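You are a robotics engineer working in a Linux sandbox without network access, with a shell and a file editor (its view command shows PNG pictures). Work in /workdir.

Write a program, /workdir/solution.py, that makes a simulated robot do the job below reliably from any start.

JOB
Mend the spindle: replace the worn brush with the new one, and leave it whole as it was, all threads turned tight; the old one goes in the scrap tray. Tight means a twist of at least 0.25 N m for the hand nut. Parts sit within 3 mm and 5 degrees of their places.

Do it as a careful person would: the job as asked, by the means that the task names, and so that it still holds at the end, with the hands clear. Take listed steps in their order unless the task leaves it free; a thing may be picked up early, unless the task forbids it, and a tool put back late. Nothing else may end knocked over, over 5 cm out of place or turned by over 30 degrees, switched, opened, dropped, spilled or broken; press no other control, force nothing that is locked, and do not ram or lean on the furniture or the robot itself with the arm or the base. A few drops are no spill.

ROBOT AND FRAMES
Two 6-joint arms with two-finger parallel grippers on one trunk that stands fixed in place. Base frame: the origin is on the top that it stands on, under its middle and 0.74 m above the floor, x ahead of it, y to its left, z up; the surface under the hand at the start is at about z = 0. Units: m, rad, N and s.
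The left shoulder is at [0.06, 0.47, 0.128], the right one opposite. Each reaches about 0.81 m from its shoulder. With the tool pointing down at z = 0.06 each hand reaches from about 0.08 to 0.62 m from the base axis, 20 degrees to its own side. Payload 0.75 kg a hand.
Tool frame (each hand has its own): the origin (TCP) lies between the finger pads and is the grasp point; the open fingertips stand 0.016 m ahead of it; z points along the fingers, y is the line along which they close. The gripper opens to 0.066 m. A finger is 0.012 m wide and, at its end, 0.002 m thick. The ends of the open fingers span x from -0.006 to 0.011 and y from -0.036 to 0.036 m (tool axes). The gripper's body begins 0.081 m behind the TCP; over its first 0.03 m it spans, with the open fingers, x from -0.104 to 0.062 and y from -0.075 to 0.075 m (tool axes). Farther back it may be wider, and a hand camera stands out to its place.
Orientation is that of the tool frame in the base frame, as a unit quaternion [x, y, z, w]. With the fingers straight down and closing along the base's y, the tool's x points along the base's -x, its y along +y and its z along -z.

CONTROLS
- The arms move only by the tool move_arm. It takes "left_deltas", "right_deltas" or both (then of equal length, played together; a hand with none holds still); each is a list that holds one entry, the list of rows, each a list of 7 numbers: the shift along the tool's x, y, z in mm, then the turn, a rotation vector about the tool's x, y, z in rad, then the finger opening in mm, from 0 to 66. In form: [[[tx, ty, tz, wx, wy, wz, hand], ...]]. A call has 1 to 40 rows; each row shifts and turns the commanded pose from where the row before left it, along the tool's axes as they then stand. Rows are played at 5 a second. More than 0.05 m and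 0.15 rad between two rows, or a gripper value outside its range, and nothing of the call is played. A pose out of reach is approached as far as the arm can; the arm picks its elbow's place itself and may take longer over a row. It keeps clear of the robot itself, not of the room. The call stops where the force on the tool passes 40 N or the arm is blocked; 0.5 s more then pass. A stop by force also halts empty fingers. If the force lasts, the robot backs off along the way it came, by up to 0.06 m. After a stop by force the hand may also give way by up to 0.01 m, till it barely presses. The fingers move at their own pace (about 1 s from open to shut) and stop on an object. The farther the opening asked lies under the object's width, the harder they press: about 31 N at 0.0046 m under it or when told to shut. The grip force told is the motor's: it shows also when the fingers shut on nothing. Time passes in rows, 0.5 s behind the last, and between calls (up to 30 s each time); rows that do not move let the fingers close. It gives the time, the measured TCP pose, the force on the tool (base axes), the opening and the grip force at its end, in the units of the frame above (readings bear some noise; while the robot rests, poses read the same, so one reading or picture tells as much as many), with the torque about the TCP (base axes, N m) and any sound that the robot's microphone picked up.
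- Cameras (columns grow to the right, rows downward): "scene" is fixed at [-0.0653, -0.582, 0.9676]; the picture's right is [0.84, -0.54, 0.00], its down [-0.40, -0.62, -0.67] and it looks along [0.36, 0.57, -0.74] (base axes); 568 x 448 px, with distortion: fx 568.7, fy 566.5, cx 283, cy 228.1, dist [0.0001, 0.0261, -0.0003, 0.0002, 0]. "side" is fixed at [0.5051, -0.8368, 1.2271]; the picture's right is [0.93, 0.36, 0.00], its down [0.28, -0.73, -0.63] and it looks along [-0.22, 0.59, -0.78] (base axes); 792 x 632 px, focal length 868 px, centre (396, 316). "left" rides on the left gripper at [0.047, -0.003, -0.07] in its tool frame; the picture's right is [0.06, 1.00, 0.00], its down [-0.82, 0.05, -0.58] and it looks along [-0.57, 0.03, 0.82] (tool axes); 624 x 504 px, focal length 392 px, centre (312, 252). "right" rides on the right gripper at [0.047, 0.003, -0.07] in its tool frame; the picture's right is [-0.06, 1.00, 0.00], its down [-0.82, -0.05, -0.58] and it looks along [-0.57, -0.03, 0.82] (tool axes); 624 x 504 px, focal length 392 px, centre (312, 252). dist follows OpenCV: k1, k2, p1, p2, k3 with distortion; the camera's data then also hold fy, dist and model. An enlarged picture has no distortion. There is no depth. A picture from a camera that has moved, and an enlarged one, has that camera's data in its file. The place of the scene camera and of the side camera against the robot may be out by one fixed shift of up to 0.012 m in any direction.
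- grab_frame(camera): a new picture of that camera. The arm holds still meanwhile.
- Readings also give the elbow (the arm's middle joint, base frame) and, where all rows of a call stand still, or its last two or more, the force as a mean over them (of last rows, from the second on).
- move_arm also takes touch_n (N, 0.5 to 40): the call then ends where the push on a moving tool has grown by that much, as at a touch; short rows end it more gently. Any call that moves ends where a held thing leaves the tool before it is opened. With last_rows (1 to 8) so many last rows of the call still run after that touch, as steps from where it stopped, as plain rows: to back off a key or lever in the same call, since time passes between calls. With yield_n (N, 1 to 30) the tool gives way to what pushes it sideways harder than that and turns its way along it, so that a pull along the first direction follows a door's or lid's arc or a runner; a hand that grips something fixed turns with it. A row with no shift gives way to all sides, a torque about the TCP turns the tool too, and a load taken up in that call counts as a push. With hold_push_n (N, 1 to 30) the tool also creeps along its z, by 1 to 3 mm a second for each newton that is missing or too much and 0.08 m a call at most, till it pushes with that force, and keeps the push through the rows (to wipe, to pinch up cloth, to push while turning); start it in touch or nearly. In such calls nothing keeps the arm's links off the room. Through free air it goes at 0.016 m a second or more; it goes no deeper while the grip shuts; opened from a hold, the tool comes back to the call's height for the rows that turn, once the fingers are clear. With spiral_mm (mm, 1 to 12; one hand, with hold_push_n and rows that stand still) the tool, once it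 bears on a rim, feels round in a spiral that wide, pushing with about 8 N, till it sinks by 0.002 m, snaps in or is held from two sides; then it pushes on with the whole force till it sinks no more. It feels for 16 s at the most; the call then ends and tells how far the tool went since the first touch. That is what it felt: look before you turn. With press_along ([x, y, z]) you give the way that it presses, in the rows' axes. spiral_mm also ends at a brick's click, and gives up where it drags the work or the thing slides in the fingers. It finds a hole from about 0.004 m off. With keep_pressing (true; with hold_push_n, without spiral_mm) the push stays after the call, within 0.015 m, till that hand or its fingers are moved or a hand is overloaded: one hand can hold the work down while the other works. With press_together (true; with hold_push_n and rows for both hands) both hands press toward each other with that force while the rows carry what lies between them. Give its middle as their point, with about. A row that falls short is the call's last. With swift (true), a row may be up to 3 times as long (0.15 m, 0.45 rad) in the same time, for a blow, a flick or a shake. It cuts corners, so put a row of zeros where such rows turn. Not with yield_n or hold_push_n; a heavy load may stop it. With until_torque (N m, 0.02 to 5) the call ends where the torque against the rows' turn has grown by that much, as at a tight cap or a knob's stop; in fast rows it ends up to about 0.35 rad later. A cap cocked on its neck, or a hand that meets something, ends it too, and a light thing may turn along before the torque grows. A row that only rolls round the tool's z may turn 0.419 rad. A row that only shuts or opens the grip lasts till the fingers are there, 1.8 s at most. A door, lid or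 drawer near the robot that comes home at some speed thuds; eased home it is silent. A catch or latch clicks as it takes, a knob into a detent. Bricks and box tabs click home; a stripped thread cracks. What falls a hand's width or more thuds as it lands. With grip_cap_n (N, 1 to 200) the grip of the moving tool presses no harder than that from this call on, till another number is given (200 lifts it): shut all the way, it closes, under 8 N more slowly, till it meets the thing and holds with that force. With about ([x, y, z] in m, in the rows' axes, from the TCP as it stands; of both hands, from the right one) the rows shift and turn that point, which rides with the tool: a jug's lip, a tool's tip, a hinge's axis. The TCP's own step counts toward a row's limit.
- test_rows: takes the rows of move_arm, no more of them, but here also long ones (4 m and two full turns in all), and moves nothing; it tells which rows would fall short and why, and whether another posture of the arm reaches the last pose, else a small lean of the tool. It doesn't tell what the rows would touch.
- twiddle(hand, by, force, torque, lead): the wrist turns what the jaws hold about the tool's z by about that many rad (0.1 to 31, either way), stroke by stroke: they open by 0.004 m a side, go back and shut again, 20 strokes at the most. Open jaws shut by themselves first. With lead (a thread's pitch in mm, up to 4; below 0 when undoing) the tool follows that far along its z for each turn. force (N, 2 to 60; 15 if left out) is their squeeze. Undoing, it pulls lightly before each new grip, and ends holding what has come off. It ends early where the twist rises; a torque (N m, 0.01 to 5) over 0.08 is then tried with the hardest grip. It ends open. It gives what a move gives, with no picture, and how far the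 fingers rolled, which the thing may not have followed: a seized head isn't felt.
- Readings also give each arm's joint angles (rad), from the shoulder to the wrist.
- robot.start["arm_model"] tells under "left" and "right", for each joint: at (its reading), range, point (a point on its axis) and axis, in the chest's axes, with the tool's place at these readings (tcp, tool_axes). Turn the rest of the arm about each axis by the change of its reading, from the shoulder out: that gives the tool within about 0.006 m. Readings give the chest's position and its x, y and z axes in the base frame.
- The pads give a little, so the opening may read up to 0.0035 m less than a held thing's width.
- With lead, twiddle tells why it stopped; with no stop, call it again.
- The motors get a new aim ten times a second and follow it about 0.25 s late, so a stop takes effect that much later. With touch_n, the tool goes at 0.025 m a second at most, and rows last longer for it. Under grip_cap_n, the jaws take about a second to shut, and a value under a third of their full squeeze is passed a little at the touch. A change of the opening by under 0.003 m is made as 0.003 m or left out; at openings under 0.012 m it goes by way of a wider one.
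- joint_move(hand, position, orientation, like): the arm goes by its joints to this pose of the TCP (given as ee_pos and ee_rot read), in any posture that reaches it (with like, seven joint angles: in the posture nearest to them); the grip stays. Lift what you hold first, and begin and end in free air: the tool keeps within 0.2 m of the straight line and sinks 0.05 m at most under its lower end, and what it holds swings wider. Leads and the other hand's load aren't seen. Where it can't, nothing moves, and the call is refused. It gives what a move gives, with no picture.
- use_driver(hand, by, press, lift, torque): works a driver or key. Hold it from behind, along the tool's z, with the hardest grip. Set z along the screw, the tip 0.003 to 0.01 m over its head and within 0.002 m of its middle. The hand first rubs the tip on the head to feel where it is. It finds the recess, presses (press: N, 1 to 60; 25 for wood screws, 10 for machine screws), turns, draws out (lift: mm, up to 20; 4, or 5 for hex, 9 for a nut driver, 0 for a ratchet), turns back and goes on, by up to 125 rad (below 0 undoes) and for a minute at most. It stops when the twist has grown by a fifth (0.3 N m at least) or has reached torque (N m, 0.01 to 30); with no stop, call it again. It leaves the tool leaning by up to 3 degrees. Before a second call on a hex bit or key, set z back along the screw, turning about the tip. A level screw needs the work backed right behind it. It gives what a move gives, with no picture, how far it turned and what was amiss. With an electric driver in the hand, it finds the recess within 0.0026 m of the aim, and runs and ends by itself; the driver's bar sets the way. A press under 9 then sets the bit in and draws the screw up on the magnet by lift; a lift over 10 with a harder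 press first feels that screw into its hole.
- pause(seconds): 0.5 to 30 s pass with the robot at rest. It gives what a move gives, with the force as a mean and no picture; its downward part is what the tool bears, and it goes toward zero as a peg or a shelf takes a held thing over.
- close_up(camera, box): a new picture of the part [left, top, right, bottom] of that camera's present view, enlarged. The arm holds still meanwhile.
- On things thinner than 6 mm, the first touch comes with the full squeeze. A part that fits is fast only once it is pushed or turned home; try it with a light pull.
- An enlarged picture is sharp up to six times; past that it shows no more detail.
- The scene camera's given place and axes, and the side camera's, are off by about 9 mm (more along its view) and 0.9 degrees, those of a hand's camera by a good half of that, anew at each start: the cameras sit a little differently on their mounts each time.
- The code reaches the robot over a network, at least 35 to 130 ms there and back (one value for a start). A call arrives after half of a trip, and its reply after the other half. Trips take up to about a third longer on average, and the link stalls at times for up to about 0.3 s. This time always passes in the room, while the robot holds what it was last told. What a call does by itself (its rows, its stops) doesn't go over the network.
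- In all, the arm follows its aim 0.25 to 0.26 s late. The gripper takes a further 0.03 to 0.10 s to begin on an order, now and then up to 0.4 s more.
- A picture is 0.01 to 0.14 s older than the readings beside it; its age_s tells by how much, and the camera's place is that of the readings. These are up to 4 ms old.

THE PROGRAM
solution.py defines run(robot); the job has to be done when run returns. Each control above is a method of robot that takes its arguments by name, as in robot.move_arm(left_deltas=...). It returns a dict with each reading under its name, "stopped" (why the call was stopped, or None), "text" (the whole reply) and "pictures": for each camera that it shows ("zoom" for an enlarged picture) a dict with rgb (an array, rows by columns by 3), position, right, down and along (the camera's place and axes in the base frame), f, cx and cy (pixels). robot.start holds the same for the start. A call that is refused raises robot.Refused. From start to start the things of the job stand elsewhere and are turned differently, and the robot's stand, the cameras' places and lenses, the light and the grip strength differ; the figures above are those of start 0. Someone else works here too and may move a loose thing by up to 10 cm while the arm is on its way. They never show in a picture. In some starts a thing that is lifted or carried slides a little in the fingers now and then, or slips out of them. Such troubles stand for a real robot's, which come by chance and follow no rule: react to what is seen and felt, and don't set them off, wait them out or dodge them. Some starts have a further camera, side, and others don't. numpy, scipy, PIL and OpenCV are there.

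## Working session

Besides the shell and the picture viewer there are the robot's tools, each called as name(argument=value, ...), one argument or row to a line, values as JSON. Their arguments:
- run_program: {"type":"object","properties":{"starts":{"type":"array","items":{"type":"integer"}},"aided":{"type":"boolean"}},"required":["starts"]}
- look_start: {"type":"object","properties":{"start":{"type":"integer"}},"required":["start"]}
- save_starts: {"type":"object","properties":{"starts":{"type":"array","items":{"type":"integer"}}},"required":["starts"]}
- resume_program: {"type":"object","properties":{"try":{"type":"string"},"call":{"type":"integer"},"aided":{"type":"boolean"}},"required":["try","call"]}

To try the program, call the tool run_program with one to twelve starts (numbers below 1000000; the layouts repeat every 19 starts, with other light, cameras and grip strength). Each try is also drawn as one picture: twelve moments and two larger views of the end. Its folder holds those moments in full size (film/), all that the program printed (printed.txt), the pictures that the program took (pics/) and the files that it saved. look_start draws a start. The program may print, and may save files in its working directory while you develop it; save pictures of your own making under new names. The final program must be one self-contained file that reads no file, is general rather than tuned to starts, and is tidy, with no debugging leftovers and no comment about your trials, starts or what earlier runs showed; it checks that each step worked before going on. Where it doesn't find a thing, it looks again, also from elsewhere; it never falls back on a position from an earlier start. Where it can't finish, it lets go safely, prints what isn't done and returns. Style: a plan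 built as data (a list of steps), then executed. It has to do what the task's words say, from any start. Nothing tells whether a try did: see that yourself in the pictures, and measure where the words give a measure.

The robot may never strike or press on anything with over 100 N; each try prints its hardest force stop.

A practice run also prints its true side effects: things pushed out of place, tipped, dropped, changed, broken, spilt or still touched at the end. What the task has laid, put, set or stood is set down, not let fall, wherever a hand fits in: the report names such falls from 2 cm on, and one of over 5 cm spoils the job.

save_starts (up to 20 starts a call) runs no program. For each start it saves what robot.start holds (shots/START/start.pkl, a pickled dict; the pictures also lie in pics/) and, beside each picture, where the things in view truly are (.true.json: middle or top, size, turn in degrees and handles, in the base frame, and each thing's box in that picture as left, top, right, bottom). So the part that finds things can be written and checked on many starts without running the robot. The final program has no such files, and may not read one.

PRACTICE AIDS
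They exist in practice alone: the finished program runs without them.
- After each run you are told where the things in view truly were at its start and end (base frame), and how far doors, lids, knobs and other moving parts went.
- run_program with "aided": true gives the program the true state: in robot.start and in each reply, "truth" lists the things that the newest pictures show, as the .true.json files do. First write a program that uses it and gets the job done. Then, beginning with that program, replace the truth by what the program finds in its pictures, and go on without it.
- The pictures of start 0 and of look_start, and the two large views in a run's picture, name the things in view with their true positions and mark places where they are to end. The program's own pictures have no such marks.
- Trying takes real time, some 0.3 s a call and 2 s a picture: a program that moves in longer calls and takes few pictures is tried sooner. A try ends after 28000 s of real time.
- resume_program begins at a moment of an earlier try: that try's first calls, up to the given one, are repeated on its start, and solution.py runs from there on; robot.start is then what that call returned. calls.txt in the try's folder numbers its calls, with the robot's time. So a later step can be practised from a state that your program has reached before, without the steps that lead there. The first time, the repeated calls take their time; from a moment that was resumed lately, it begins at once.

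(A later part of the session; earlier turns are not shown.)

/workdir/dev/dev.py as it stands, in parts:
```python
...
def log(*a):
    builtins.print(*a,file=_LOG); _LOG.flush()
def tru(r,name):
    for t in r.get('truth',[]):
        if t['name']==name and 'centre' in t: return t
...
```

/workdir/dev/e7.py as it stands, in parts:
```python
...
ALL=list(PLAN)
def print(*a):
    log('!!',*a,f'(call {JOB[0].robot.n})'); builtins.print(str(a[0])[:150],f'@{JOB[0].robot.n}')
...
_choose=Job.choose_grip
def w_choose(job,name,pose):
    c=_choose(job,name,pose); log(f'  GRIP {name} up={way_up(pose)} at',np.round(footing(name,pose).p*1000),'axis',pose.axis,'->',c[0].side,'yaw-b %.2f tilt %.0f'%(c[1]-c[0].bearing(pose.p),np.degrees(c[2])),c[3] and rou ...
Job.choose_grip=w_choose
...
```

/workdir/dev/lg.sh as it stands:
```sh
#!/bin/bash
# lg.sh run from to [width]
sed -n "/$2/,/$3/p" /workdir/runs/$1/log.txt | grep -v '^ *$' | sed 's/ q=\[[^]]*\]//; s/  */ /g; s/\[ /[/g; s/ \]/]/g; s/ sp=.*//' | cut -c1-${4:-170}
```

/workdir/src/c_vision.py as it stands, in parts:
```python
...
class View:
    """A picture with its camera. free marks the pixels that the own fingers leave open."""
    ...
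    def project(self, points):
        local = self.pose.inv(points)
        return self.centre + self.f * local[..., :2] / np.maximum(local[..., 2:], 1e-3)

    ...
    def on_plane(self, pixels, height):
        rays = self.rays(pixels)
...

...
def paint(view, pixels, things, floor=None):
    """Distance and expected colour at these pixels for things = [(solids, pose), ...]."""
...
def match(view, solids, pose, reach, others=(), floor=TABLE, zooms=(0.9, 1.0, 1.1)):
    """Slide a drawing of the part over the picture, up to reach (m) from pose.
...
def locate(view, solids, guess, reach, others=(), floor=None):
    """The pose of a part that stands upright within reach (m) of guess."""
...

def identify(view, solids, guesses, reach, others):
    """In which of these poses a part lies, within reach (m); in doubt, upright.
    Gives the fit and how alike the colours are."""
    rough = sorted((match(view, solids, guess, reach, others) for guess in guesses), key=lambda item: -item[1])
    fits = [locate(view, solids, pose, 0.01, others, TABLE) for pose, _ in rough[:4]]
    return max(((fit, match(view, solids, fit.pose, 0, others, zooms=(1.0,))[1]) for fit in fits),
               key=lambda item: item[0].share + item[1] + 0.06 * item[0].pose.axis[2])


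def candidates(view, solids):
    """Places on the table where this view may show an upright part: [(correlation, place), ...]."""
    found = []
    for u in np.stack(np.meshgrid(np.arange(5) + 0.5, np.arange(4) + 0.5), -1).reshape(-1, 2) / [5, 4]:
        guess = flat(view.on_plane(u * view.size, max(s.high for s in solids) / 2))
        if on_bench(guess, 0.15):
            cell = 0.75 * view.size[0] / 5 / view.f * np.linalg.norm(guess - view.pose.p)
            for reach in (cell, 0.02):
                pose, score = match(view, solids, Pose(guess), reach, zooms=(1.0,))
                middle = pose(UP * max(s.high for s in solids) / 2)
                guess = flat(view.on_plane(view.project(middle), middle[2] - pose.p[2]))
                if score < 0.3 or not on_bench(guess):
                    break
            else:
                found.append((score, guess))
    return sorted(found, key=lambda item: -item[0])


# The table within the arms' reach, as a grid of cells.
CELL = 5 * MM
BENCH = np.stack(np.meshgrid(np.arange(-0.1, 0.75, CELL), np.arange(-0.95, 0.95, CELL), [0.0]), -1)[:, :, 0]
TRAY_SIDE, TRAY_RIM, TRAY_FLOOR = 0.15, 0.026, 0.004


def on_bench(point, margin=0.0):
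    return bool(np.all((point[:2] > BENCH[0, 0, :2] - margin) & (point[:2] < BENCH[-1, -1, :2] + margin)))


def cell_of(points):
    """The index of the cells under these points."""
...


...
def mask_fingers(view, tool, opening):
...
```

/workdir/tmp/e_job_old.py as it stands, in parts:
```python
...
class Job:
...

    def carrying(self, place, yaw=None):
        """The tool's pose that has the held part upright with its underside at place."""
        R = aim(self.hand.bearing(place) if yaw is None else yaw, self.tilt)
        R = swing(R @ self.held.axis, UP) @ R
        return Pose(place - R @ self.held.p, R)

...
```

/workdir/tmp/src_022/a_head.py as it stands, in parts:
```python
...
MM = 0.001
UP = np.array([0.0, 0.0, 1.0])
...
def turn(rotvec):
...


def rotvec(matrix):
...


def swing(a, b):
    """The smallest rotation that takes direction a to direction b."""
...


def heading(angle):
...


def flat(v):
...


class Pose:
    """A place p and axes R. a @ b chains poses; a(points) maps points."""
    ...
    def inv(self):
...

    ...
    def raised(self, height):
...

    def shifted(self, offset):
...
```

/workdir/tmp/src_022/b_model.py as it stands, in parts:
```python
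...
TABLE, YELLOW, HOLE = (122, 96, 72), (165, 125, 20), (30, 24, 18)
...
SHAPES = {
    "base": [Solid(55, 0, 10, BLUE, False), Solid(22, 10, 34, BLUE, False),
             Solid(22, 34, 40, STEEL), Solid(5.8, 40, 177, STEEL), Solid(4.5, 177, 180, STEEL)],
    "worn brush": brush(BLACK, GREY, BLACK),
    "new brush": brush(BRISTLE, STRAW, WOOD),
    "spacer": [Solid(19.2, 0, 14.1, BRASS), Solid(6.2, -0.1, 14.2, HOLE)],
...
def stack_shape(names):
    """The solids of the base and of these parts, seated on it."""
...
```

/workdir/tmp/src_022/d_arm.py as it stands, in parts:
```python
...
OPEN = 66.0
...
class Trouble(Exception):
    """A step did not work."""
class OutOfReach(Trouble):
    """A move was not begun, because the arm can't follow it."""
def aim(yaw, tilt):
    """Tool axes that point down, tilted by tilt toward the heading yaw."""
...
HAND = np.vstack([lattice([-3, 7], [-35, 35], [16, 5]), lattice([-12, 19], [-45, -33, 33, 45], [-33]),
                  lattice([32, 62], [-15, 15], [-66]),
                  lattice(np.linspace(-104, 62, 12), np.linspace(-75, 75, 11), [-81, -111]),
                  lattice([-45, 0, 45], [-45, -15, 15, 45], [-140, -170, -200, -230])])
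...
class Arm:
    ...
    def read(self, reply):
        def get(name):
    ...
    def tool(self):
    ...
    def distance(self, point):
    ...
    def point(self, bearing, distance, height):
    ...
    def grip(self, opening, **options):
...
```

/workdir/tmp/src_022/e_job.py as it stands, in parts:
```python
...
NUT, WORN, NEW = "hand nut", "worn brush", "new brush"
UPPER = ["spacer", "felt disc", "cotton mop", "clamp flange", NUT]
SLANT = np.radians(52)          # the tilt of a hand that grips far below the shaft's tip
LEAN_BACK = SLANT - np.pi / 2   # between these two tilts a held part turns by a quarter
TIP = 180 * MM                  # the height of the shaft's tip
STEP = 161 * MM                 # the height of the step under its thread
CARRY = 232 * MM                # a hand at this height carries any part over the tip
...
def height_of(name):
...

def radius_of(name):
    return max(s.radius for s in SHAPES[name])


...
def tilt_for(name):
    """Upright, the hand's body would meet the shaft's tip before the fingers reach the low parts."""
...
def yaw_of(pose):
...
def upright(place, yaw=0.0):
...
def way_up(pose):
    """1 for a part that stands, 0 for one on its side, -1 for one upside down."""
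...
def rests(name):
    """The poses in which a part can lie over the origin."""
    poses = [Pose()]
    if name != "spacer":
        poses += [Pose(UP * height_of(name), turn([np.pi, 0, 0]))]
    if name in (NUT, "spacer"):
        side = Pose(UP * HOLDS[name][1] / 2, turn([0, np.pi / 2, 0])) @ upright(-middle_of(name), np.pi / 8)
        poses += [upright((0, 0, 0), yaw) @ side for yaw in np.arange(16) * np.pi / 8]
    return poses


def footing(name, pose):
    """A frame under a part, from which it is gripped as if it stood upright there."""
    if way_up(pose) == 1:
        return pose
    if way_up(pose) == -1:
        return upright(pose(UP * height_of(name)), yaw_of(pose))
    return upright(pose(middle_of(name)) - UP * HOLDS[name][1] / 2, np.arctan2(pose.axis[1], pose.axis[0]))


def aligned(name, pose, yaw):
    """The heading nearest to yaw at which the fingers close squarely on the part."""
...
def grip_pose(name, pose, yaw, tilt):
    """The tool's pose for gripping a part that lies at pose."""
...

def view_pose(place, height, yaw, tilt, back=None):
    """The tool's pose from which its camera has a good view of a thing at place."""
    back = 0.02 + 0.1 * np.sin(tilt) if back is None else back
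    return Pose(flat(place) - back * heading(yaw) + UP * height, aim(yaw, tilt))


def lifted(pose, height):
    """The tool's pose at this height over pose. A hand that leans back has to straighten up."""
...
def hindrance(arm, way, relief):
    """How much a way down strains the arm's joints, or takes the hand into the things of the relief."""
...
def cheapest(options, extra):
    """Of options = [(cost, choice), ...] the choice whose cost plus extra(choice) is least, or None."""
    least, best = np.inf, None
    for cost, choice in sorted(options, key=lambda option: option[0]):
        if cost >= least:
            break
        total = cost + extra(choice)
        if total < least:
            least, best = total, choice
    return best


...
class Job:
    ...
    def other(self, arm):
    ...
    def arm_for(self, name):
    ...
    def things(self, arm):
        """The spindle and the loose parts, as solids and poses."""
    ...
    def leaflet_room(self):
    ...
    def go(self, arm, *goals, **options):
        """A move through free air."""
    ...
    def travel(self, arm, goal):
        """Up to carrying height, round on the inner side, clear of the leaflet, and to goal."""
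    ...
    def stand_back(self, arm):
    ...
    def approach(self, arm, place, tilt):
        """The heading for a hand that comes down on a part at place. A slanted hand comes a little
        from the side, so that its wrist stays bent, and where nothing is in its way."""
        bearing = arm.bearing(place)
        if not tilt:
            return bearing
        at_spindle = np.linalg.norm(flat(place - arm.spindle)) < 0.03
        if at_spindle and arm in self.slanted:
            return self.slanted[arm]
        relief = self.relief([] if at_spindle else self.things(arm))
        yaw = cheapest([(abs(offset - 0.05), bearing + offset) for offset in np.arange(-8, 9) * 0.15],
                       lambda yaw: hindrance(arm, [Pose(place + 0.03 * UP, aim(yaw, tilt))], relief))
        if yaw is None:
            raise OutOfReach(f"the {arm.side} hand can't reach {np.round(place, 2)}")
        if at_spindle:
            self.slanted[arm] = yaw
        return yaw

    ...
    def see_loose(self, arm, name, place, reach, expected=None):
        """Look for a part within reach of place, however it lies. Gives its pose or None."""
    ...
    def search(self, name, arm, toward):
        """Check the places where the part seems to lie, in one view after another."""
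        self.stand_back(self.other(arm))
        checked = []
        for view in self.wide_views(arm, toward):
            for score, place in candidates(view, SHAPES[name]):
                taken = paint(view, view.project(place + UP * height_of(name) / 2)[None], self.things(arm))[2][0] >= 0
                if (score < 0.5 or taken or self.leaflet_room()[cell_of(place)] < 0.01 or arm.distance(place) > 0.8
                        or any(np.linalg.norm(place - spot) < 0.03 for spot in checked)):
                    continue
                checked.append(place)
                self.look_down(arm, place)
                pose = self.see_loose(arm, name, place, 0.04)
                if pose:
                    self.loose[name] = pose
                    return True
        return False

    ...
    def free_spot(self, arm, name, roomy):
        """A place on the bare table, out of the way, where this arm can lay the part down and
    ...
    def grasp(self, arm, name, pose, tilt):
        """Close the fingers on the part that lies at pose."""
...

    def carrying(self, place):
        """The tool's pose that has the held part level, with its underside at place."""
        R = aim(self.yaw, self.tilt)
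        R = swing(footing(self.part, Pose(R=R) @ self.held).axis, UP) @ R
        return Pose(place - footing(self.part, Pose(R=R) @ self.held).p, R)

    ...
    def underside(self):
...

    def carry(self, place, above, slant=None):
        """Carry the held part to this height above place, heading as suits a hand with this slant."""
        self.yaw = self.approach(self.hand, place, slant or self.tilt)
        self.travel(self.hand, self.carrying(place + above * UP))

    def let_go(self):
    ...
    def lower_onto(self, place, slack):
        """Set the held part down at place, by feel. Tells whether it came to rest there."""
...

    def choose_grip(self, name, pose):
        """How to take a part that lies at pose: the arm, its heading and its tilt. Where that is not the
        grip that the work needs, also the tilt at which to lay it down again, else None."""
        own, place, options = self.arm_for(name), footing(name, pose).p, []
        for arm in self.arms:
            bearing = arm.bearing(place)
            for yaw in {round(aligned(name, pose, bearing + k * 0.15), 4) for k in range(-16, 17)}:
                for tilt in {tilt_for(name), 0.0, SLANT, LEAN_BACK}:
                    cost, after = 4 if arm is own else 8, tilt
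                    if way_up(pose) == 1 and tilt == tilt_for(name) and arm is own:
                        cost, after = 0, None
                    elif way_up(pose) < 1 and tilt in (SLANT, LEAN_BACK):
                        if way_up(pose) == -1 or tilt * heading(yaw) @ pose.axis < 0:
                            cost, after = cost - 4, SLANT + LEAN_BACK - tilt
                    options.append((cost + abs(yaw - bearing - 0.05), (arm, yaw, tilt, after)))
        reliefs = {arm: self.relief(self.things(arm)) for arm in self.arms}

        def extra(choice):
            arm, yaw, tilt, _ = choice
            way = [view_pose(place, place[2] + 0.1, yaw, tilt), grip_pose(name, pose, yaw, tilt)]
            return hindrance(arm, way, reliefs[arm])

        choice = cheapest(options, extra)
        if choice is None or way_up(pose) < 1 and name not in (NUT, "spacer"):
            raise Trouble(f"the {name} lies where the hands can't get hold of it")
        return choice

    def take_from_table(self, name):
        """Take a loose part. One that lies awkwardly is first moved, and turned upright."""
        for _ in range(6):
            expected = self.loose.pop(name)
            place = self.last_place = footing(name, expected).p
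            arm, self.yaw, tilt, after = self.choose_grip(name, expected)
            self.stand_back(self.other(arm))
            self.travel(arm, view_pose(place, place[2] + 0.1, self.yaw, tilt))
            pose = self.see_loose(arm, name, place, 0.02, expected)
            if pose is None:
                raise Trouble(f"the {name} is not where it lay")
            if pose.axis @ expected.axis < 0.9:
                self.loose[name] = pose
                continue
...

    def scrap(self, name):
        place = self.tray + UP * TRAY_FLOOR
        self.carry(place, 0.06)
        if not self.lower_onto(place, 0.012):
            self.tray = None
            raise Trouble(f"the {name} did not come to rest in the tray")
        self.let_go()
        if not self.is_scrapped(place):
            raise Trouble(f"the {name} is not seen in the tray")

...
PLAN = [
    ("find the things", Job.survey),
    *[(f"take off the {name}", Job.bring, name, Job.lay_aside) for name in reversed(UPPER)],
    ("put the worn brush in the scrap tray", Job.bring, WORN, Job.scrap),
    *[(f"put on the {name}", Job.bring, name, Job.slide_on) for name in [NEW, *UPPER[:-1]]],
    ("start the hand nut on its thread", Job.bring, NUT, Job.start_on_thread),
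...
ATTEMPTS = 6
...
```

View /workdir/tmp/b.jpg

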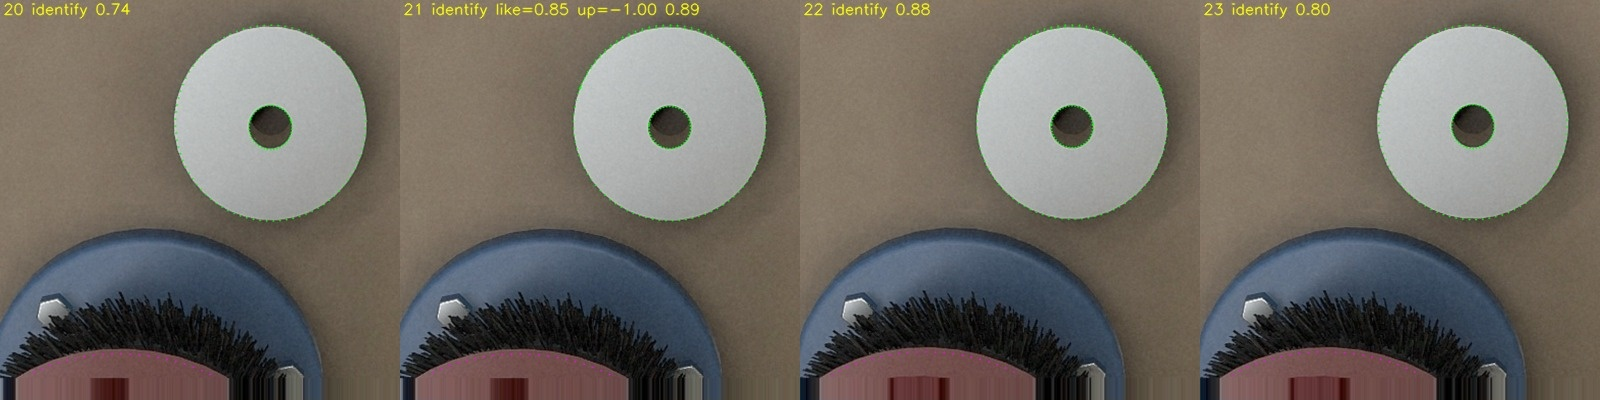

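```bash
cd /workdir && echo "#### 3"; dev/lg.sh 023_start3 "DROP" "can't be brought" 150 | grep "GRIP\|like=\|see_loose\|bear_down\|close_on\|DROP" | cut -c1-140 | head -50; echo "#### 10";  dev/lg.sh 023_start10 "DROP spacer at .172" "not found" 150 | grep "GRIP\|like=\|see_loose\|DROP\|look_down" | head -20;  echo "#### 6";  dev/lg.sh 023_start6 "DROP cotton" "hands can" 150 | grep "GRIP\|identify\|see_loose\|DROP\|look_down" | head -20
```

```text
#### 3
DROP hand nut at [258. 334. 227.] -> ([478, 170, 19], 90) miss [-21.8 -31.1 187.3] 37.2
 #20 identify like=0.51 up=-0.01 share=0.49 n=74 p=[850.1 -173.9 -112.1] d=[146. -186.7 -112.1] lean=[-48.53 30.46]
 #25 identify like=0.70 up=0.00 share=0.94 n=205 p=[464.9 185.5 23.1] d=[-8.7 14.4 23.1] lean=[16.62 -54.83]
 GRIP hand nut up=0 at [468. 174. 4.] axis [0.29 -0.96 0.] -> left yaw-b -0.66 tilt 52 52
 #26 see_loose share=0.88 n=206 p=[466.9 186.1 20.7] d=[2. 0.6 -2.4] lean=[16.96 -54.73]
 L close_on grip t=197 p=[470.3 182.9 16.1] F=[0. -0. -1.] Tz=0.10 o=37.8 
 L bear_down* t=207 p=[355.3 344.3 5.8] F=[1. -1. 2.] Tz=0.00 o=37.8 
 L bear_down* t=209 p=[356.2 344.2 0.6] F=[-0. -0. 5.] Tz=0.02 o=37.8 
 L bear_down* t=210 p=[356.4 344.3 0.6] F=[-0. -1. 6.] Tz=0.05 o=37.8 
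 GRIP hand nut up=0 at [356. 344. 0.] axis [0.98 0.18 0.03] -> left yaw-b 0.60 tilt 0 0.0
 #27 see_loose share=0.93 n=200 p=[345.9 341. 19.2] d=[1.6 -1.1 0.5] lean=[56.35 10.37]
 L close_on grip t=224 p=[357.3 343.5 18.3] F=[0. -0. 1.] Tz=-0.01 o=37.8 
 L bear_down* t=232 p=[355.4 345.4 6.1] F=[1. -0. 2.] Tz=0.02 o=37.8 
 L bear_down* t=233 p=[355.9 345.1 -0.1] F=[0. -0. 3.] Tz=0.03 o=37.8 
 L bear_down* t=235 p=[355.9 345.1 0.] F=[0. 0. 6.] Tz=0.02 o=37.8 
 GRIP hand nut up=0 at [356. 345. 0.] axis [0.98 0.2 -0.] -> left yaw-b 0.63 tilt 0 0.0
 #28 see_loose share=0.95 n=204 p=[343.8 342.3 19.1] d=[-0.1 -0.3 0.] lean=[56.18 11.25]
 L close_on grip t=246 p=[355.4 345.3 20.] F=[-0. 0. 2.] Tz=-0.04 o=37.8 
 L bear_down* t=254 p=[354.6 345. 6.8] F=[1. -0. 2.] Tz=-0.05 o=37.8 
 L bear_down* t=255 p=[355.1 344.7 -0.1] F=[0. -0. 3.] Tz=0.00 o=37.8 
 L bear_down* t=257 p=[355.2 344.7 -0.1] F=[1. -0. 8.] Tz=0.01 o=37.8 
 GRIP hand nut up=0 at [355. 345. 0.] axis [0.98 0.2 -0.] -> left yaw-b 0.62 tilt 0 0.0
 #29 see_loose share=0.91 n=194 p=[343.2 342.1 19.2] d=[0.1 -0.2 0.2] lean=[56.14 11.45]
 L close_on grip t=269 p=[353.8 344. 19.6] F=[0. 0. 1.] Tz=-0.07 o=37.8 
 L bear_down* t=276 p=[354.4 346.1 5.5] F=[0. -0. 2.] Tz=0.05 o=37.8 
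 L bear_down* t=278 p=[355.3 345.4 -0.] F=[-0. -0. 5.] Tz=0.04 o=37.8 
 L bear_down* t=280 p=[354.7 345.9 -0.1] F=[1. -0. 7.] Tz=0.04 o=37.8 
 GRIP hand nut up=0 at [355. 346. 0.] axis [0.98 0.2 -0.] -> left yaw-b 0.62 tilt 0 0.0
 #30 see_loose share=0.93 n=201 p=[342.8 342.9 19.1] d=[0.1 -0.5 0.1] lean=[56.12 11.56]
 L close_on grip t=292 p=[354.8 346. 19.] F=[-0. 0. 2.] Tz=-0.03 o=37.8 
 L bear_down* t=299 p=[355.2 345.4 6.7] F=[0. -0. 2.] Tz=0.02 o=37.8 
 L bear_down* t=301 p=[355.6 345.4 0.] F=[1. 0. 3.] Tz=0.03 o=37.8 
 L bear_down* t=302 p=[355.6 345.4 0.] F=[-0. -0. 6.] Tz=0.03 o=37.8 
 GRIP hand nut up=0 at [356. 345. 0.] axis [0.98 0.2 0.01] -> left yaw-b 0.62 tilt 0 0.0
 #31 see_loose share=0.96 n=206 p=[343.6 342.4 19.1] d=[0.1 -0.6 0.2] lean=[56.1 11.65]
 L close_on grip t=315 p=[355.6 345.1 19.3] F=[1. -0. 5.] Tz=-0.08 o=37.8 
 L bear_down* t=322 p=[356.3 343.6 11.5] F=[-0. 0. 6.] Tz=0.01 o=37.8 
 L bear_down* t=324 p=[356.2 343.6 11.6] F=[0. -0. 7.] Tz=-0.01 o=37.8 
DROP hand nut at [355. 346. 129.] -> ([339, 336, 11], 0) miss [-0.2 0.9 88.7] 0.5
 #38 identify like=0.80 up=1.00 share=1.00 n=158 p=[327.4 339.5 4.9] d=[-2. 0.7 4.9] lean=[0.18 0.]
 GRIP hand nut up=1 at [327. 341. 4.] axis [0. 0. 1.] -> left yaw-b -0.04 tilt 0 None
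 #42 see_loose share=1.00 n=160 p=[328.1 339.4 -0.5] d=[1. -1.6 -4.2] lean=[0.38 0.04]
 L close_on grip t=387 p=[327.7 338.8 18.6] F=[1. -1. 1.] Tz=-0.06 o=37.8 
 L bear_down* t=394 p=[279.7 364.6 7.2] F=[1. -0. 2.] Tz=-0.03 o=37.8 
 L bear_down* t=396 p=[280. 364.7 0.5] F=[0. -0. 2.] Tz=-0.04 o=37.8 
 L bear_down* t=398 p=[280.4 364.3 0.1] F=[0. -0. 8.] Tz=-0.02 o=37.8 
 L close_on grip@S t=412 p=[1.7 -2.1 167.1] F=[1. -1. 3.] Tz=-0.02 o=30.1 
 L bear_down* t=422 p=[300.5 463.5 7.2] F=[0. -0. 2.] Tz=0.00 o=30.1 
 L bear_down* t=424 p=[300.2 463.7 -0.6] F=[1. -0. 2.] Tz=0.03 o=30.1 
 L bear_down* t=426 p=[300.9 463.5 -2.4] F=[-2. 0. 7.] Tz=0.00 o=30.1 
#### 10
DROP spacer at [172. 175. 217.] -> ([143, 233, 19], 90) miss [-12.8 24.2 12.4] 0.4
 #55 identify like=0.22 up=-0.01 share=0.85 n=40 p=[193.6 108.9 99.] d=[9.3 -41.9 -62.] lean=[52.41 23.14]
 #60 identify like=0.32 up=-0.10 share=0.36 n=60 p=[115.7 137.9 11.8] d=[-68.7 -12.9 -59.] lean=[55.27 14.04]
 #65 identify like=0.43 up=-0.00 share=0.35 n=39 p=[258.8 -276.3 -57.2] d=[38.3 -54. -57.2] lean=[-55.09 -15.74]
#### 6
DROP cotton mop at [288. 155. 200.] -> ([231, 222, 45], 44) miss [-0.5 3.1 -5.4] 0.6
 #80 identify share=0.06 n=21 p=[301.2 119. 172.] d=[-4.7 -14. -9.1] lean=[-2.88 1.3]
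 #81 identify share=0.13 n=52 p=[315.9 110.9 176.4] d=[5.3 -16.3 18.9] lean=[-1.56 18.05]
 #82 identify like=0.23 up=0.95 share=0.13 n=52 p=[315.9 110.9 176.4] d=[27. -40.9 15.4] lean=[-1.56 18.05]
 #83 identify share=0.17 n=50 p=[315.3 117.1 194.7] d=[-0.7 18.8 35.8] lean=[2.7 -18.94]
 #84 identify share=0.14 n=37 p=[254.2 117.8 163.7] d=[-56. 24.5 35.] lean=[22.46 -13.68]
 #85 identify like=0.23 up=0.89 share=0.14 n=37 p=[254.2 117.8 163.7] d=[-34.6 -34. 48.2] lean=[22.46 -13.68]
 #86 identify share=0.84 n=238 p=[238.2 226.5 49.4] d=[1.2 -1.4 -15.6] lean=[18.67 -34.73]
 #87 identify share=0.31 n=97 p=[244.4 216.8 29.9] d=[5.9 -9.2 -5.7] lean=[-12.04 10.31]
 #88 identify like=0.88 up=-0.73 share=0.84 n=238 p=[238.2 226.5 49.4] d=[-9.4 12.1 49.4] lean=[18.67 -34.73]
```

```bash
cd /workdir && awk '$1>=293 && $1<=328' runs/023_start10/calls.txt | cut -c1-90 | grep -v move_arm | head -30; ls runs/023_start10/pics | grep png | sed -n 48,75p | tr '\n' ' '
```

```text
295 539.8 s close_up
297 544.8 s close_up
298 547.5 s close_up
300 553.5 s grab_frame
302 557.1 s close_up
304 566.8 s grab_frame
306 570.7 s grab_frame
308 573.2 s grab_frame
310 577.8 s grab_frame
312 582.0 s grab_frame
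314 587.7 s grab_frame
316 589.1 s grab_frame
318 592.5 s grab_frame
320 596.4 s grab_frame
322 599.5 s grab_frame
324 603.9 s grab_frame
326 608.2 s grab_frame
328 613.8 s grab_frame
272_right.png 280_right.png 288_right.png 296_right.png 317_zoom.png 320_zoom.png 332_scene.png 335_zoom.png 337_zoom.png 338_zoom.png 340_left.png 342_zoom.png 345_left.png 347_left.png 349_left.png 351_left.png 353_left.png 355_left.png 357_right.png 359_right.png 361_right.png 364_right.png 366_right.png 368_right.png 370_right.png 372_zoom.png 374_zoom.png 375_zoom.png 
```

```bash
cd /workdir && python3 - <<'E'
import cv2,numpy as np
d='runs/023_start10/pics/'
fs=['335_zoom','338_zoom','340_left','345_left','347_left','349_left','351_left','353_left','355_left','357_right','359_right','361_right']
ims=[]
for f in fs:
    im=cv2.resize(cv2.imread(d+f+'.png'),(400,323)); im=(255*(im/255.)**0.75).astype(np.uint8); cv2.putText(im,f,(3,14),0,0.5,(0,255,255),1); ims.append(im)
cv2.imwrite('tmp/b.jpg',np.vstack([np.hstack(ims[i:i+4]) for i in range(0,12,4)]))
E
```

```text
(no output)
```

View /workdir/tmp/b.jpg

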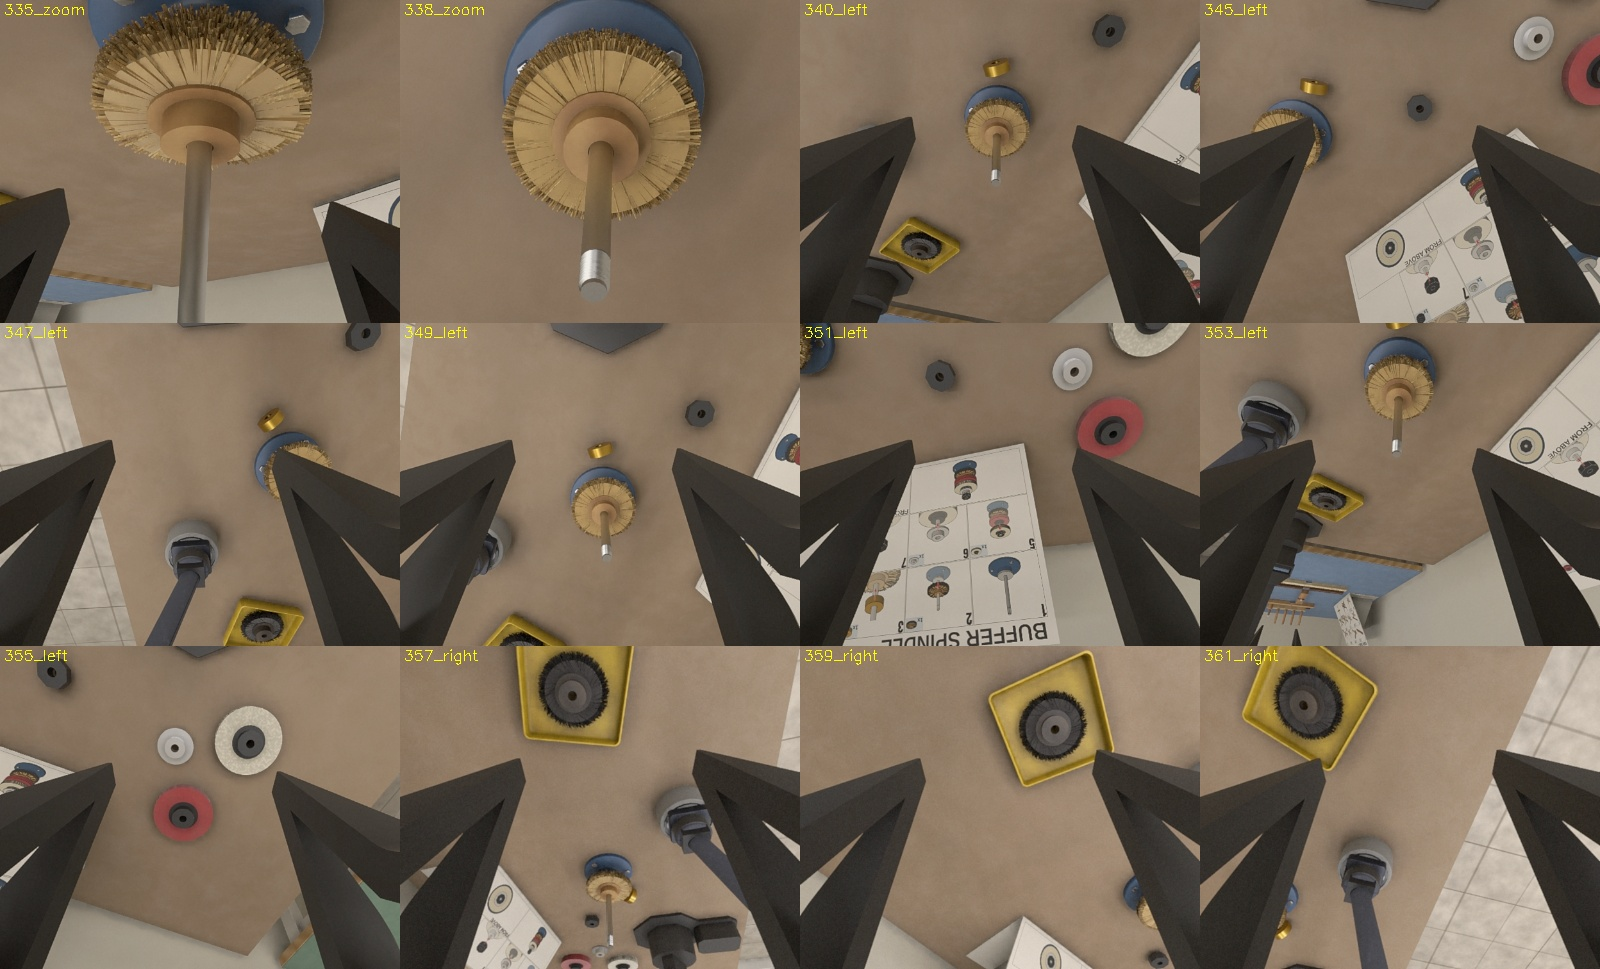

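```bash
cd /workdir && python3 - <<'E'
p='src/c_vision.py'; s=open(p).read()
a=s.index('def identify('); b=s.index('# The table within the arms')
s=s[:a]+'''def identify(view, solids, guesses, reach, others):
    """In which of these poses a part lies, within reach (m). Gives the fit and how alike the colours are."""
    rough = sorted((match(view, solids, guess, reach, others) for guess in guesses), key=lambda item: -item[1])
    fits = [locate(view, solids, pose, 0.01, others, TABLE) for pose, _ in rough[:4]]
    most = max(fit.count for fit in fits) + 1
    return max(((fit, match(view, solids, fit.pose, 0, others, zooms=(1.0,))[1]) for fit in fits),
               key=lambda item: item[0].share * np.sqrt(item[0].count / most) + item[1])


def candidates(view, solids, rests=(Pose(),)):
    """Places on the table where this view may show a part, lying in one of these poses:
    [(correlation, place), ...]."""
    found, middle = [], UP * max(s.high for s in solids) / 2
    for rest in rests:
        for u in np.stack(np.meshgrid(np.arange(5) + 0.5, np.arange(4) + 0.5), -1).reshape(-1, 2) / [5, 4]:
            guess = flat(view.on_plane(u * view.size, rest(middle)[2]))
            if on_bench(guess, 0.15):
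                cell = 0.75 * view.size[0] / 5 / view.f * np.linalg.norm(guess - view.pose.p)
                for reach in (cell, 0.02):
                    pose, score = match(view, solids, rest.shifted(guess), reach, zooms=(1.0,))
                    guess = flat(view.on_plane(view.project(pose(middle)), rest(middle)[2]))
                    if score < 0.3 or not on_bench(guess):
                        break
                else:
                    found.append((score, guess))
    return sorted(found, key=lambda item: -item[0])


def mask_things(view, things):
    """Blank out the things that are known already."""
    grid = np.stack(np.meshgrid(*(np.arange(2, size, 4) for size in view.size)), -1)
    vacant = paint(view, grid.reshape(-1, 2), things)[2].reshape(grid.shape[:2]) < 0
    view.free *= cv2.resize(vacant.astype(np.uint8), tuple(view.size), interpolation=cv2.INTER_NEAREST)


'''+s[b:]
open(p,'w').write(s)
E
cat > dev/t7.py <<'E'
exec(open('/workdir/dev/dbg.py').read())
import time
def load(f):
    j=json.load(open(f+'.json')); j=j.get('camera',j) if isinstance(j.get('camera'),dict) else j
    j['rgb']=cv2.imread(f+'.png')[...,::-1]; return View(j)
d='/workdir/runs/023_start10/pics/'
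print(open(d+'340_left.json').read()[:400])
for f in ['340_left','345_left','347_left','349_left']:
    v=load(d+f); mask_fingers(v,v.pose@Pose([0.047,-0.003,-0.07],turn(rotvec(np.array([[0.06,1,0],[-.82,.05,-.58],[-.57,.03,.82]]).T))).inv,0.066)
    sp=candidates(v,stack_shape([NEW]))
    for mask in (0,1):
        if mask: mask_things(v,[(stack_shape([NEW]),Pose(sp[0][1]))])
        for nm,R in [('up',rests('spacer')[:1]),('all',rests('spacer')[:1]+rests('spacer')[1::2])]:
            t=time.time(); c=candidates(v,SHAPES['spacer'],R); out=[]
            for s,p in c:
                if s>0.4 and all(np.linalg.norm(p-q)>0.03 for _,q in out): out.append((s,p))
            print(f,mask,nm,'%.1fs'%(time.time()-t),[('%.2f'%s,np.round(p[:2]*1000)) for s,p in out[:5]])
E
python3 dev/t7.py
```

```text
{"position": [0.1159, 0.3313, 0.4067], "right": [0.9593, 0.2823, -0.0087], "down": [0.2383, -0.7929, 0.5607], "along": [0.1514, -0.54, -0.828], "f": 392.0, "cx": 312.0, "cy": 252.0, "age_s": 0.107}
340_left 0 up 0.4s [('0.51', array([ 146., -208.])), ('0.47', array([  -3., -268.])), ('0.46', array([  46., -161.]))]
340_left 0 all 3.5s [('0.72', array([135., 238.])), ('0.54', array([ 153., -196.])), ('0.50', array([   3., -246.])), ('0.46', array([  46., -161.]))]
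340_left 1 up 0.4s [('0.51', array([ 146., -208.])), ('0.47', array([  -3., -268.])), ('0.46', array([  46., -161.]))]
340_left 1 all 3.3s [('0.72', array([135., 238.])), ('0.54', array([ 153., -196.])), ('0.50', array([   3., -246.])), ('0.46', array([  46., -161.]))]
345_left 0 up 0.3s [('0.41', array([114., 158.]))]
345_left 0 all 2.5s [('0.71', array([119., 240.])), ('0.58', array([110., 168.])), ('0.48', array([ 96., 137.])), ('0.42', array([175., 178.]))]
345_left 1 up 0.2s []
345_left 1 all 2.3s [('0.71', array([119., 240.]))]
347_left 0 up 0.3s [('0.50', array([ 141., -212.])), ('0.43', array([  -4., -262.]))]
347_left 0 all 2.7s [('0.73', array([130., 231.])), ('0.51', array([ 145., -198.])), ('0.48', array([189., 173.])), ('0.45', array([  -4., -255.])), ('0.44', array([119., 139.]))]
347_left 1 up 0.3s [('0.50', array([ 141., -212.])), ('0.43', array([  -4., -262.]))]
347_left 1 all 2.7s [('0.73', array([130., 231.])), ('0.51', array([ 145., -198.])), ('0.45', array([  -4., -255.]))]
349_left 0 up 0.3s [('0.53', array([ 132., -211.])), ('0.50', array([  -2., -244.]))]
349_left 0 all 2.6s [('0.73', array([124., 235.])), ('0.53', array([ 132., -211.])), ('0.50', array([  -2., -244.])), ('0.41', array([  33., -158.])), ('0.41', array([123., 170.]))]
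349_left 1 up 0.3s [('0.53', array([ 132., -211.])), ('0.50', array([  -2., -244.]))]
349_left 1 all 2.4s [('0.73', array([124., 235.])), ('0.53', array([ 132., -211.])), ('0.50', array([  -2., -244.])), ('0.41', array([  33., -158.]))]
```

```bash
cd /workdir && python3 - <<'E'
p='src/e_job.py'; s=open(p).read()
def rep(a,b):
    global s
    assert s.count(a)==1,(s.count(a),a)
    s=s.replace(a,b)
rep('''LEAN_BACK = SLANT - np.pi / 2   # between these two tilts a held part turns by a quarter
''','''LEAN_BACK = SLANT - np.pi / 2   # between these two tilts a held part turns by a quarter
PINCH = np.radians(60)          # the tilt of a hand that gets one finger under a disc's rim
''')
rep('''UPPER = ["spacer", "felt disc", "cotton mop", "clamp flange", NUT]
''','''UPPER = ["spacer", "felt disc", "cotton mop", "clamp flange", NUT]
RINGS = (NUT, "spacer")         # these can lie on their side; the others are discs with a boss
''')
rep('''def radius_of(name):
    return max(s.radius for s in SHAPES[name])
''','''def widest(name):
    return max(SHAPES[name], key=lambda s: s.radius)


def radius_of(name):
    return widest(name).radius
''')
rep('''    if name in (NUT, "spacer"):
        side =''','''    if name in RINGS:
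        side =''')
rep('''    if way_up(pose) == -1:
        return upright(pose(UP * height_of(name)), yaw_of(pose))''','''    if way_up(pose) == -1 or name not in RINGS:
        return upright(pose(UP * height_of(name)), yaw_of(pose))''')
rep('''def view_pose(''','''def pinch_way(name, pose, yaw, side):
    """The tool's poses for looking at an upturned disc, for coming near, and for pinching its rim.
    side (1 or -1) is the way that the wrist is rolled."""
    plate, face = widest(name), swing(UP, -pose.axis)
    R, ahead = face @ aim(yaw, PINCH) @ turn(UP * side * np.pi / 2), face @ heading(yaw)
    edge = pose(UP * plate.high) - plate.radius * ahead
    goal = Pose(edge + face @ aim(yaw, PINCH) @ [-31 * MM, 0, -3 * MM], R)
    return [goal.shifted(0.05 * UP - 0.04 * ahead), goal.shifted(0.008 * UP - 0.025 * ahead),
            goal.shifted(-0.015 * ahead), goal]


def laying_pose(name, place, yaw, side):
    """The tool's pose at which a pinched disc has its far edge just over the table, to lie at place."""
    plate, R = widest(name), aim(yaw, PINCH) @ turn(UP * side * np.pi / 2)
    edge = place + plate.radius * heading(yaw) + UP * (plate.high / 2 + 2 * MM)
    return Pose(edge - (2 * plate.radius + 3 * MM) * R[:, 2], R)


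def view_pose(''')
rep('''    """Of options = [(cost, choice), ...] the choice whose cost plus extra(choice) is least, or None."""
    least, best = np.inf, None
    for cost, choice in sorted(options, key=lambda option: option[0]):
        if cost >= least:
            break
        total = cost + extra(choice)
        if total < least:
            least, best = total, choice
    return best
''','''    """Of options = [(cost, choice), ...] the least cost plus extra(choice), and that choice."""
    least, best = np.inf, None
    for cost, choice in sorted(options, key=lambda option: option[0]):
        if cost >= least:
            break
        total = cost + extra(choice)
        if total < least:
            least, best = total, choice
    if best is None:
        raise OutOfReach("the hands find no way to get there")
    return least, best


def headings(arm, place, step=0.15):
    """The headings that a hand can take at place, each with how far it is from straight ahead."""
    return [(abs(offset - 0.05), arm.bearing(place) + offset) for offset in np.arange(-2.4, 2.41, step)]
''')
rep('''        bearing = arm.bearing(place)
        if not tilt:
            return bearing
''','''        if not tilt:
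            return arm.bearing(place)
''')
rep('''        yaw = cheapest([(abs(offset - 0.05), bearing + offset) for offset in np.arange(-8, 9) * 0.15],
                       lambda yaw: hindrance(arm, [Pose(place + 0.03 * UP, aim(yaw, tilt))], relief))
        if yaw is None:
            raise OutOfReach(f"the {arm.side} hand can't reach {np.round(place, 2)}")
''','''        _, yaw = cheapest(headings(arm, place),
                          lambda yaw: hindrance(arm, [Pose(place + 0.03 * UP, aim(yaw, tilt))], relief))
''')
rep('''            for score, place in candidates(view, SHAPES[name]):
                taken = paint(view, view.project(place + UP * height_of(name) / 2)[None], self.things(arm))[2][0] >= 0
                if (score < 0.5 or taken or self.leaflet_room()[cell_of(place)] < 0.01 or arm.distance(place) > 0.8
''','''            mask_things(view, self.things(arm))
            for score, place in candidates(view, SHAPES[name], rests(name)):
                if (score < 0.5 or self.relief([])[cell_of(place)] > 0.1 or arm.distance(place) > 0.8
''')
rep('''    def carrying(self, place):
        """The tool's pose that has the held part level, with its underside at place."""
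        R = aim(self.yaw, self.tilt)
''','''    def carrying(self, place, yaw=None):
        """The tool's pose that has the held part level, with its underside at place."""
        R = aim(self.yaw if yaw is None else yaw, self.tilt)
''')
rep('''    def carry(self, place, above, slant=None):
        """Carry the held part to this height above place, heading as suits a hand with this slant."""
        self.yaw = self.approach(self.hand, place, slant or self.tilt)
        self.travel(self.hand, self.carrying(place + above * UP))
''','''    def carry(self, place, above, yaw=None):
        """Carry the held part to this height above place."""
        self.yaw = self.approach(self.hand, place, self.tilt) if yaw is None else yaw
        self.travel(self.hand, self.carrying(place + above * UP))
''')
a=s.index('    def choose_grip('); b=s.index('    def scrap(')
s=s[:a]+'''    def choose_grip(self, name, pose):
        """The cost and the way of taking a part that lies at pose: the arm, its heading and its tilt. Where
        that is not the grip that the work needs, also the tilt at which to lay it down again, else None."""
        own, place, options = self.arm_for(name), footing(name, pose).p, []
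        for arm in self.arms:
            for yaw in {round(aligned(name, pose, yaw), 4) for _, yaw in headings(arm, place)}:
                for tilt in {tilt_for(name), 0.0, SLANT, LEAN_BACK}:
                    cost, after = 4 if arm is own else 8, tilt
                    if way_up(pose) == 1 and tilt == tilt_for(name) and arm is own:
                        cost, after = 0, None
                    elif way_up(pose) < 1 and tilt in (SLANT, LEAN_BACK):
                        if way_up(pose) == -1 or tilt * heading(yaw) @ pose.axis < 0:
                            cost, after = cost - 4, SLANT + LEAN_BACK - tilt
                    options.append((cost + abs(yaw - arm.bearing(place) - 0.05), (arm, yaw, tilt, after)))
        reliefs = {arm: self.relief(self.things(arm)) for arm in self.arms}

        def extra(choice):
            arm, yaw, tilt, _ = choice
            way = [view_pose(place, place[2] + 0.1, yaw, tilt), grip_pose(name, pose, yaw, tilt)]
            return hindrance(arm, way, reliefs[arm])

        return cheapest(options, extra)

    def look_closely(self, arm, station, name, expected):
        """Measure a loose part from station. Gives its pose if it lies as expected; else notes how it lies."""
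        self.stand_back(self.other(arm))
        self.travel(arm, station)
        pose = self.see_loose(arm, name, footing(name, expected).p, 0.02, expected)
        if pose is None:
            raise Trouble(f"the {name} is not where it lay")
        if pose.axis @ expected.axis > 0.9:
            return pose
        self.loose[name] = pose
        return None

    def take_from_table(self, name):
        """Take a loose part. One that lies awkwardly is first moved, and turned upright."""
        for _ in range(6):
            expected = self.loose.pop(name)
            place = self.last_place = footing(name, expected).p
            if way_up(expected) < 1 and name not in RINGS:
                self.turn_over(name, expected)
                continue
            _, (arm, self.yaw, tilt, after) = self.choose_grip(name, expected)
            pose = self.look_closely(arm, view_pose(place, place[2] + 0.1, self.yaw, tilt), name, expected)
            if pose:
                self.grasp(arm, name, pose, tilt)
                self.go(arm, arm.tool.shifted(0.04 * UP))
                if after is None:
                    return
                self.tilt = after
                self.lay_aside(name)
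        raise Trouble(f"the {name} can't be brought upright")

    def turn_over(self, name, expected):
        """Pinch an upturned disc at its rim, roll it over, and lay it down."""
        reliefs = {arm: self.relief(self.things(arm)) for arm in self.arms}
        options = [(cost + 4 * (arm is not self.arm_for(name)), (arm, yaw, side))
                   for arm in self.arms for cost, yaw in headings(arm, expected.p) for side in (-1, 1)]
        _, (arm, *way) = cheapest(options, lambda c: hindrance(c[0], pinch_way(name, expected, *c[1:]), reliefs[c[0]]))
        self.tilt, side, thickness = PINCH, way[1], widest(name).high - widest(name).low
        place = self.free_spot(arm, name, True)
        _, yaw = cheapest(headings(arm, place),
                          lambda yaw: hindrance(arm, [laying_pose(name, place, yaw, -side)], reliefs[arm]))
        pose = self.look_closely(arm, pinch_way(name, expected, *way)[0], name, expected)
        if pose is None:
            return
        for goal in pinch_way(name, pose, *way)[1:]:
            self.go(arm, goal)
        arm.grip(0)
        self.go(arm, arm.tool.shifted(0.06 * UP), stride=0.01)
        if not 0.3 * thickness < arm.opening < thickness + 5 * MM:
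            raise Trouble(f"the fingers did not close on the rim of the {name}")
        goal, bearing = laying_pose(name, place, yaw, -side), arm.bearing(place)
        self.go(arm, lifted(arm.tool, 0.29))
        self.travel(arm, Pose(arm.point(bearing, 0.25, 0.3), aim(bearing, 0)))
        self.travel(arm, goal.shifted(0.02 * UP))
        self.go(arm, goal)
        arm.grip(thickness / MM + 25)
        self.go(arm, arm.tool.raised(-0.04))
        arm.grip(OPEN)
        self.loose[name] = Pose(place)

    # ---- putting parts

    def lay_aside(self, name):
        """Set the held part down on the table; one that will lie on its side, so that it is easily righted."""
        arm, yaw = self.hand, None
        lying = way_up(Pose(R=aim(0, self.tilt)) @ self.held) < 1
        place = self.free_spot(arm, name, lying or self.tilt or tilt_for(name))
        if lying:
            relief = self.relief(self.things(arm))
            _, yaw = cheapest(headings(arm, place, 0.3), lambda yaw: (
                hindrance(arm, [self.carrying(place, yaw)], relief)
                + 2 * self.choose_grip(name, self.carrying(place, yaw) @ self.held)[0]))
        self.carry(place, 0.04, yaw)
        if not self.lower_onto(place, 0.015):
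            self.bare &= np.linalg.norm(BENCH - place, axis=-1) > 0.03
            raise Trouble(f"the {name} did not come to rest on the table")
        self.loose[name] = (arm.tool @ self.held).shifted(-UP * self.underside[2])
        self.let_go()

'''+s[b:]
open(p,'w').write(s)
p='dev/e7.py'; s=open(p).read()
rep("""    c=_choose(job,name,pose); log(""","""    cost,c=_choose(job,name,pose)
    if sys._getframe(1).f_code.co_name=='take_from_table': log(""")
rep("c[3] and round(np.degrees(c[3]))); return c","c[3] and round(np.degrees(c[3])),'cost %.1f'%cost)\n    return cost,c")
open(p,'w').write(s)
E
cat > dev/e11.py <<'E'

# make discs lie upside down, then recover them
def truth_of(job,name):
    for cam in ('scene','side','left','right'):
        try: t=tru(job.robot.grab_frame(camera=cam),name)
        except job.robot.Refused: continue
        if t: return [round(v*1000) for v in t['centre']],t.get('tilt')
def upset(job,name):
    arm=job.arm_for(name); pose=job.loose.pop(name); job.stand_back(job.other(arm))
    job.yaw=job.approach(arm,pose.p,SLANT); job.travel(arm,view_pose(pose.p,0.1,job.yaw,SLANT))
    pose=job.see_loose(arm,name,pose.p,0.02,pose); job.grasp(arm,name,pose,SLANT)
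    job.go(arm,arm.tool.shifted(0.04*UP)); job.tilt=LEAN_BACK
    place=job.free_spot(arm,name,True); b=arm.bearing(place)
    job.travel(arm,Pose(arm.point(b,0.25,0.25),aim(b,0)))
    relief=job.relief(job.things(arm)); h=radius_of(name)+0.03
    _,yaw=cheapest(headings(arm,place),lambda yaw: hindrance(arm,[Pose(place+UP*h,aim(yaw,-1.1))],relief))
    job.travel(arm,Pose(place+UP*h,aim(yaw,-1.1))); job.hand=None; arm.grip(OPEN); job.go(arm,arm.tool.shifted(0.05*UP)); job.stand_back(arm)
    job.last_place=place; m=f'UPSET {name} {truth_of(job,name)}'; log(m); builtins.print(m)
def after(job,name):
    m=f'AFTER {name} {truth_of(job,name)}'; log(m); builtins.print(m)
def test(name):
    return [(f'upset {name}',upset,name),(f'recover {name}',Job.bring,name,Job.lay_aside),(f'after {name}',after,name)]
PLAN[:]=PLAN[:1]+test(NEW)+PLAN[1:3]+test('clamp flange')+PLAN[3:4]+test('cotton mop')+PLAN[4:5]+test('felt disc')
ALL[:]=PLAN; ATTEMPTS=3
E
dev/mk.sh dev/e7.py dev/e11.py && python3 - <<'E'
exec(open('/workdir/dev/dbg.py').read())
import time
st=pickle.load(open('shots/3/start.pkl','rb'))
class R: start=st; Refused=Exception
j=Job(R)
j.near,j.far=j.arms
for a in j.arms: a.spindle=np.array([.23,.15,0])
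j.tray=np.array([0.3,-0.3,0]); j.bare[:]=True
j.stack=[]
for name,p in [(NEW,(.3,-.1,0)),('clamp flange',(.3,.45,0)),('cotton mop',(.38,.6,0)),('clamp flange',(.23,.25,0)),('cotton mop',(.2,.6,0))]:
    pose=rests(name)[1].shifted(np.array(p)); t=time.time()
    reliefs = {arm: j.relief(j.things(arm)) for arm in j.arms}
    options = [(cost + 4 * (arm is not j.arm_for(name)), (arm, yaw, side)) for arm in j.arms for cost, yaw in headings(arm, pose.p) for side in (-1, 1)]
    c,(arm,yaw,side)=cheapest(options, lambda c: hindrance(c[0], pinch_way(name, pose, *c[1:]), reliefs[c[0]]))
    g=pinch_way(name,pose,yaw,side)[-1]
    print(name,p,'%.1f'%c,arm.side,'%.2f'%(yaw-arm.bearing(pose.p)),side,'tcp',(g.p-p)*1000,'tips',(g([[0,.033,.016],[0,-.033,.016]])-p)*1000,'low',g(HAND)[:,2].min()*1000,'%.1fs'%(time.time()-t))
    l=laying_pose(name,np.array(p),yaw,-side); print('   lay',(l.p-p)*1000,(l@g.inv@pose).axis,l(HAND)[:,2].min()*1000)
E
```

```text
new brush (0.3, -0.1, 0) 0.5 right -0.45 -1 tcp [-31.71 -19.25  44.45] tips [[-33.97 -20.62   7.87]
 [ -5.76  -3.5   65.03]] low 6.13589838486224 0.3s
   lay [-33.51 -20.34  60.75] [0.74 0.45 0.5 ] 22.439110867544667
clamp flange (0.3, 0.45, 0) 1.0 left 1.05 1 tcp [ -8.85 -12.84  41.35] tips [[  8.38  12.15  61.93]
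 [-10.35 -15.02   4.77]] low 3.0358983848622416 0.6s
   lay [-13.32 -19.32  34.  ] [0.49 0.71 0.5 ] -4.310889132455344
cotton mop (0.38, 0.6, 0) 0.6 left 0.60 1 tcp [-21.03 -31.77  41.25] tips [[ -4.27  -6.46  61.83]
 [-22.49 -33.97   4.67]] low 2.9358983848622384 0.4s
   lay [-22.04 -33.3   63.35] [0.48 0.72 0.5 ] 25.03911086754467
clamp flange (0.23, 0.25, 0) 0.8 left 0.90 1 tcp [-15.6    0.2   41.35] tips [[ 14.76  -0.19  61.93]
 [-18.24   0.23   4.77]] low 3.0358983848622416 0.4s
   lay [-23.46   0.3   34.  ] [ 0.87 -0.01  0.5 ] -4.310889132455344
cotton mop (0.2, 0.6, 0) 1.0 left 1.05 1 tcp [  8.61 -37.11  41.25] tips [[  1.75  -7.54  61.83]
 [  9.21 -39.69   4.67]] low 2.9358983848622384 0.7s
   lay [  9.02 -38.9   63.35] [-0.2   0.84  0.5 ] 25.03911086754467
```

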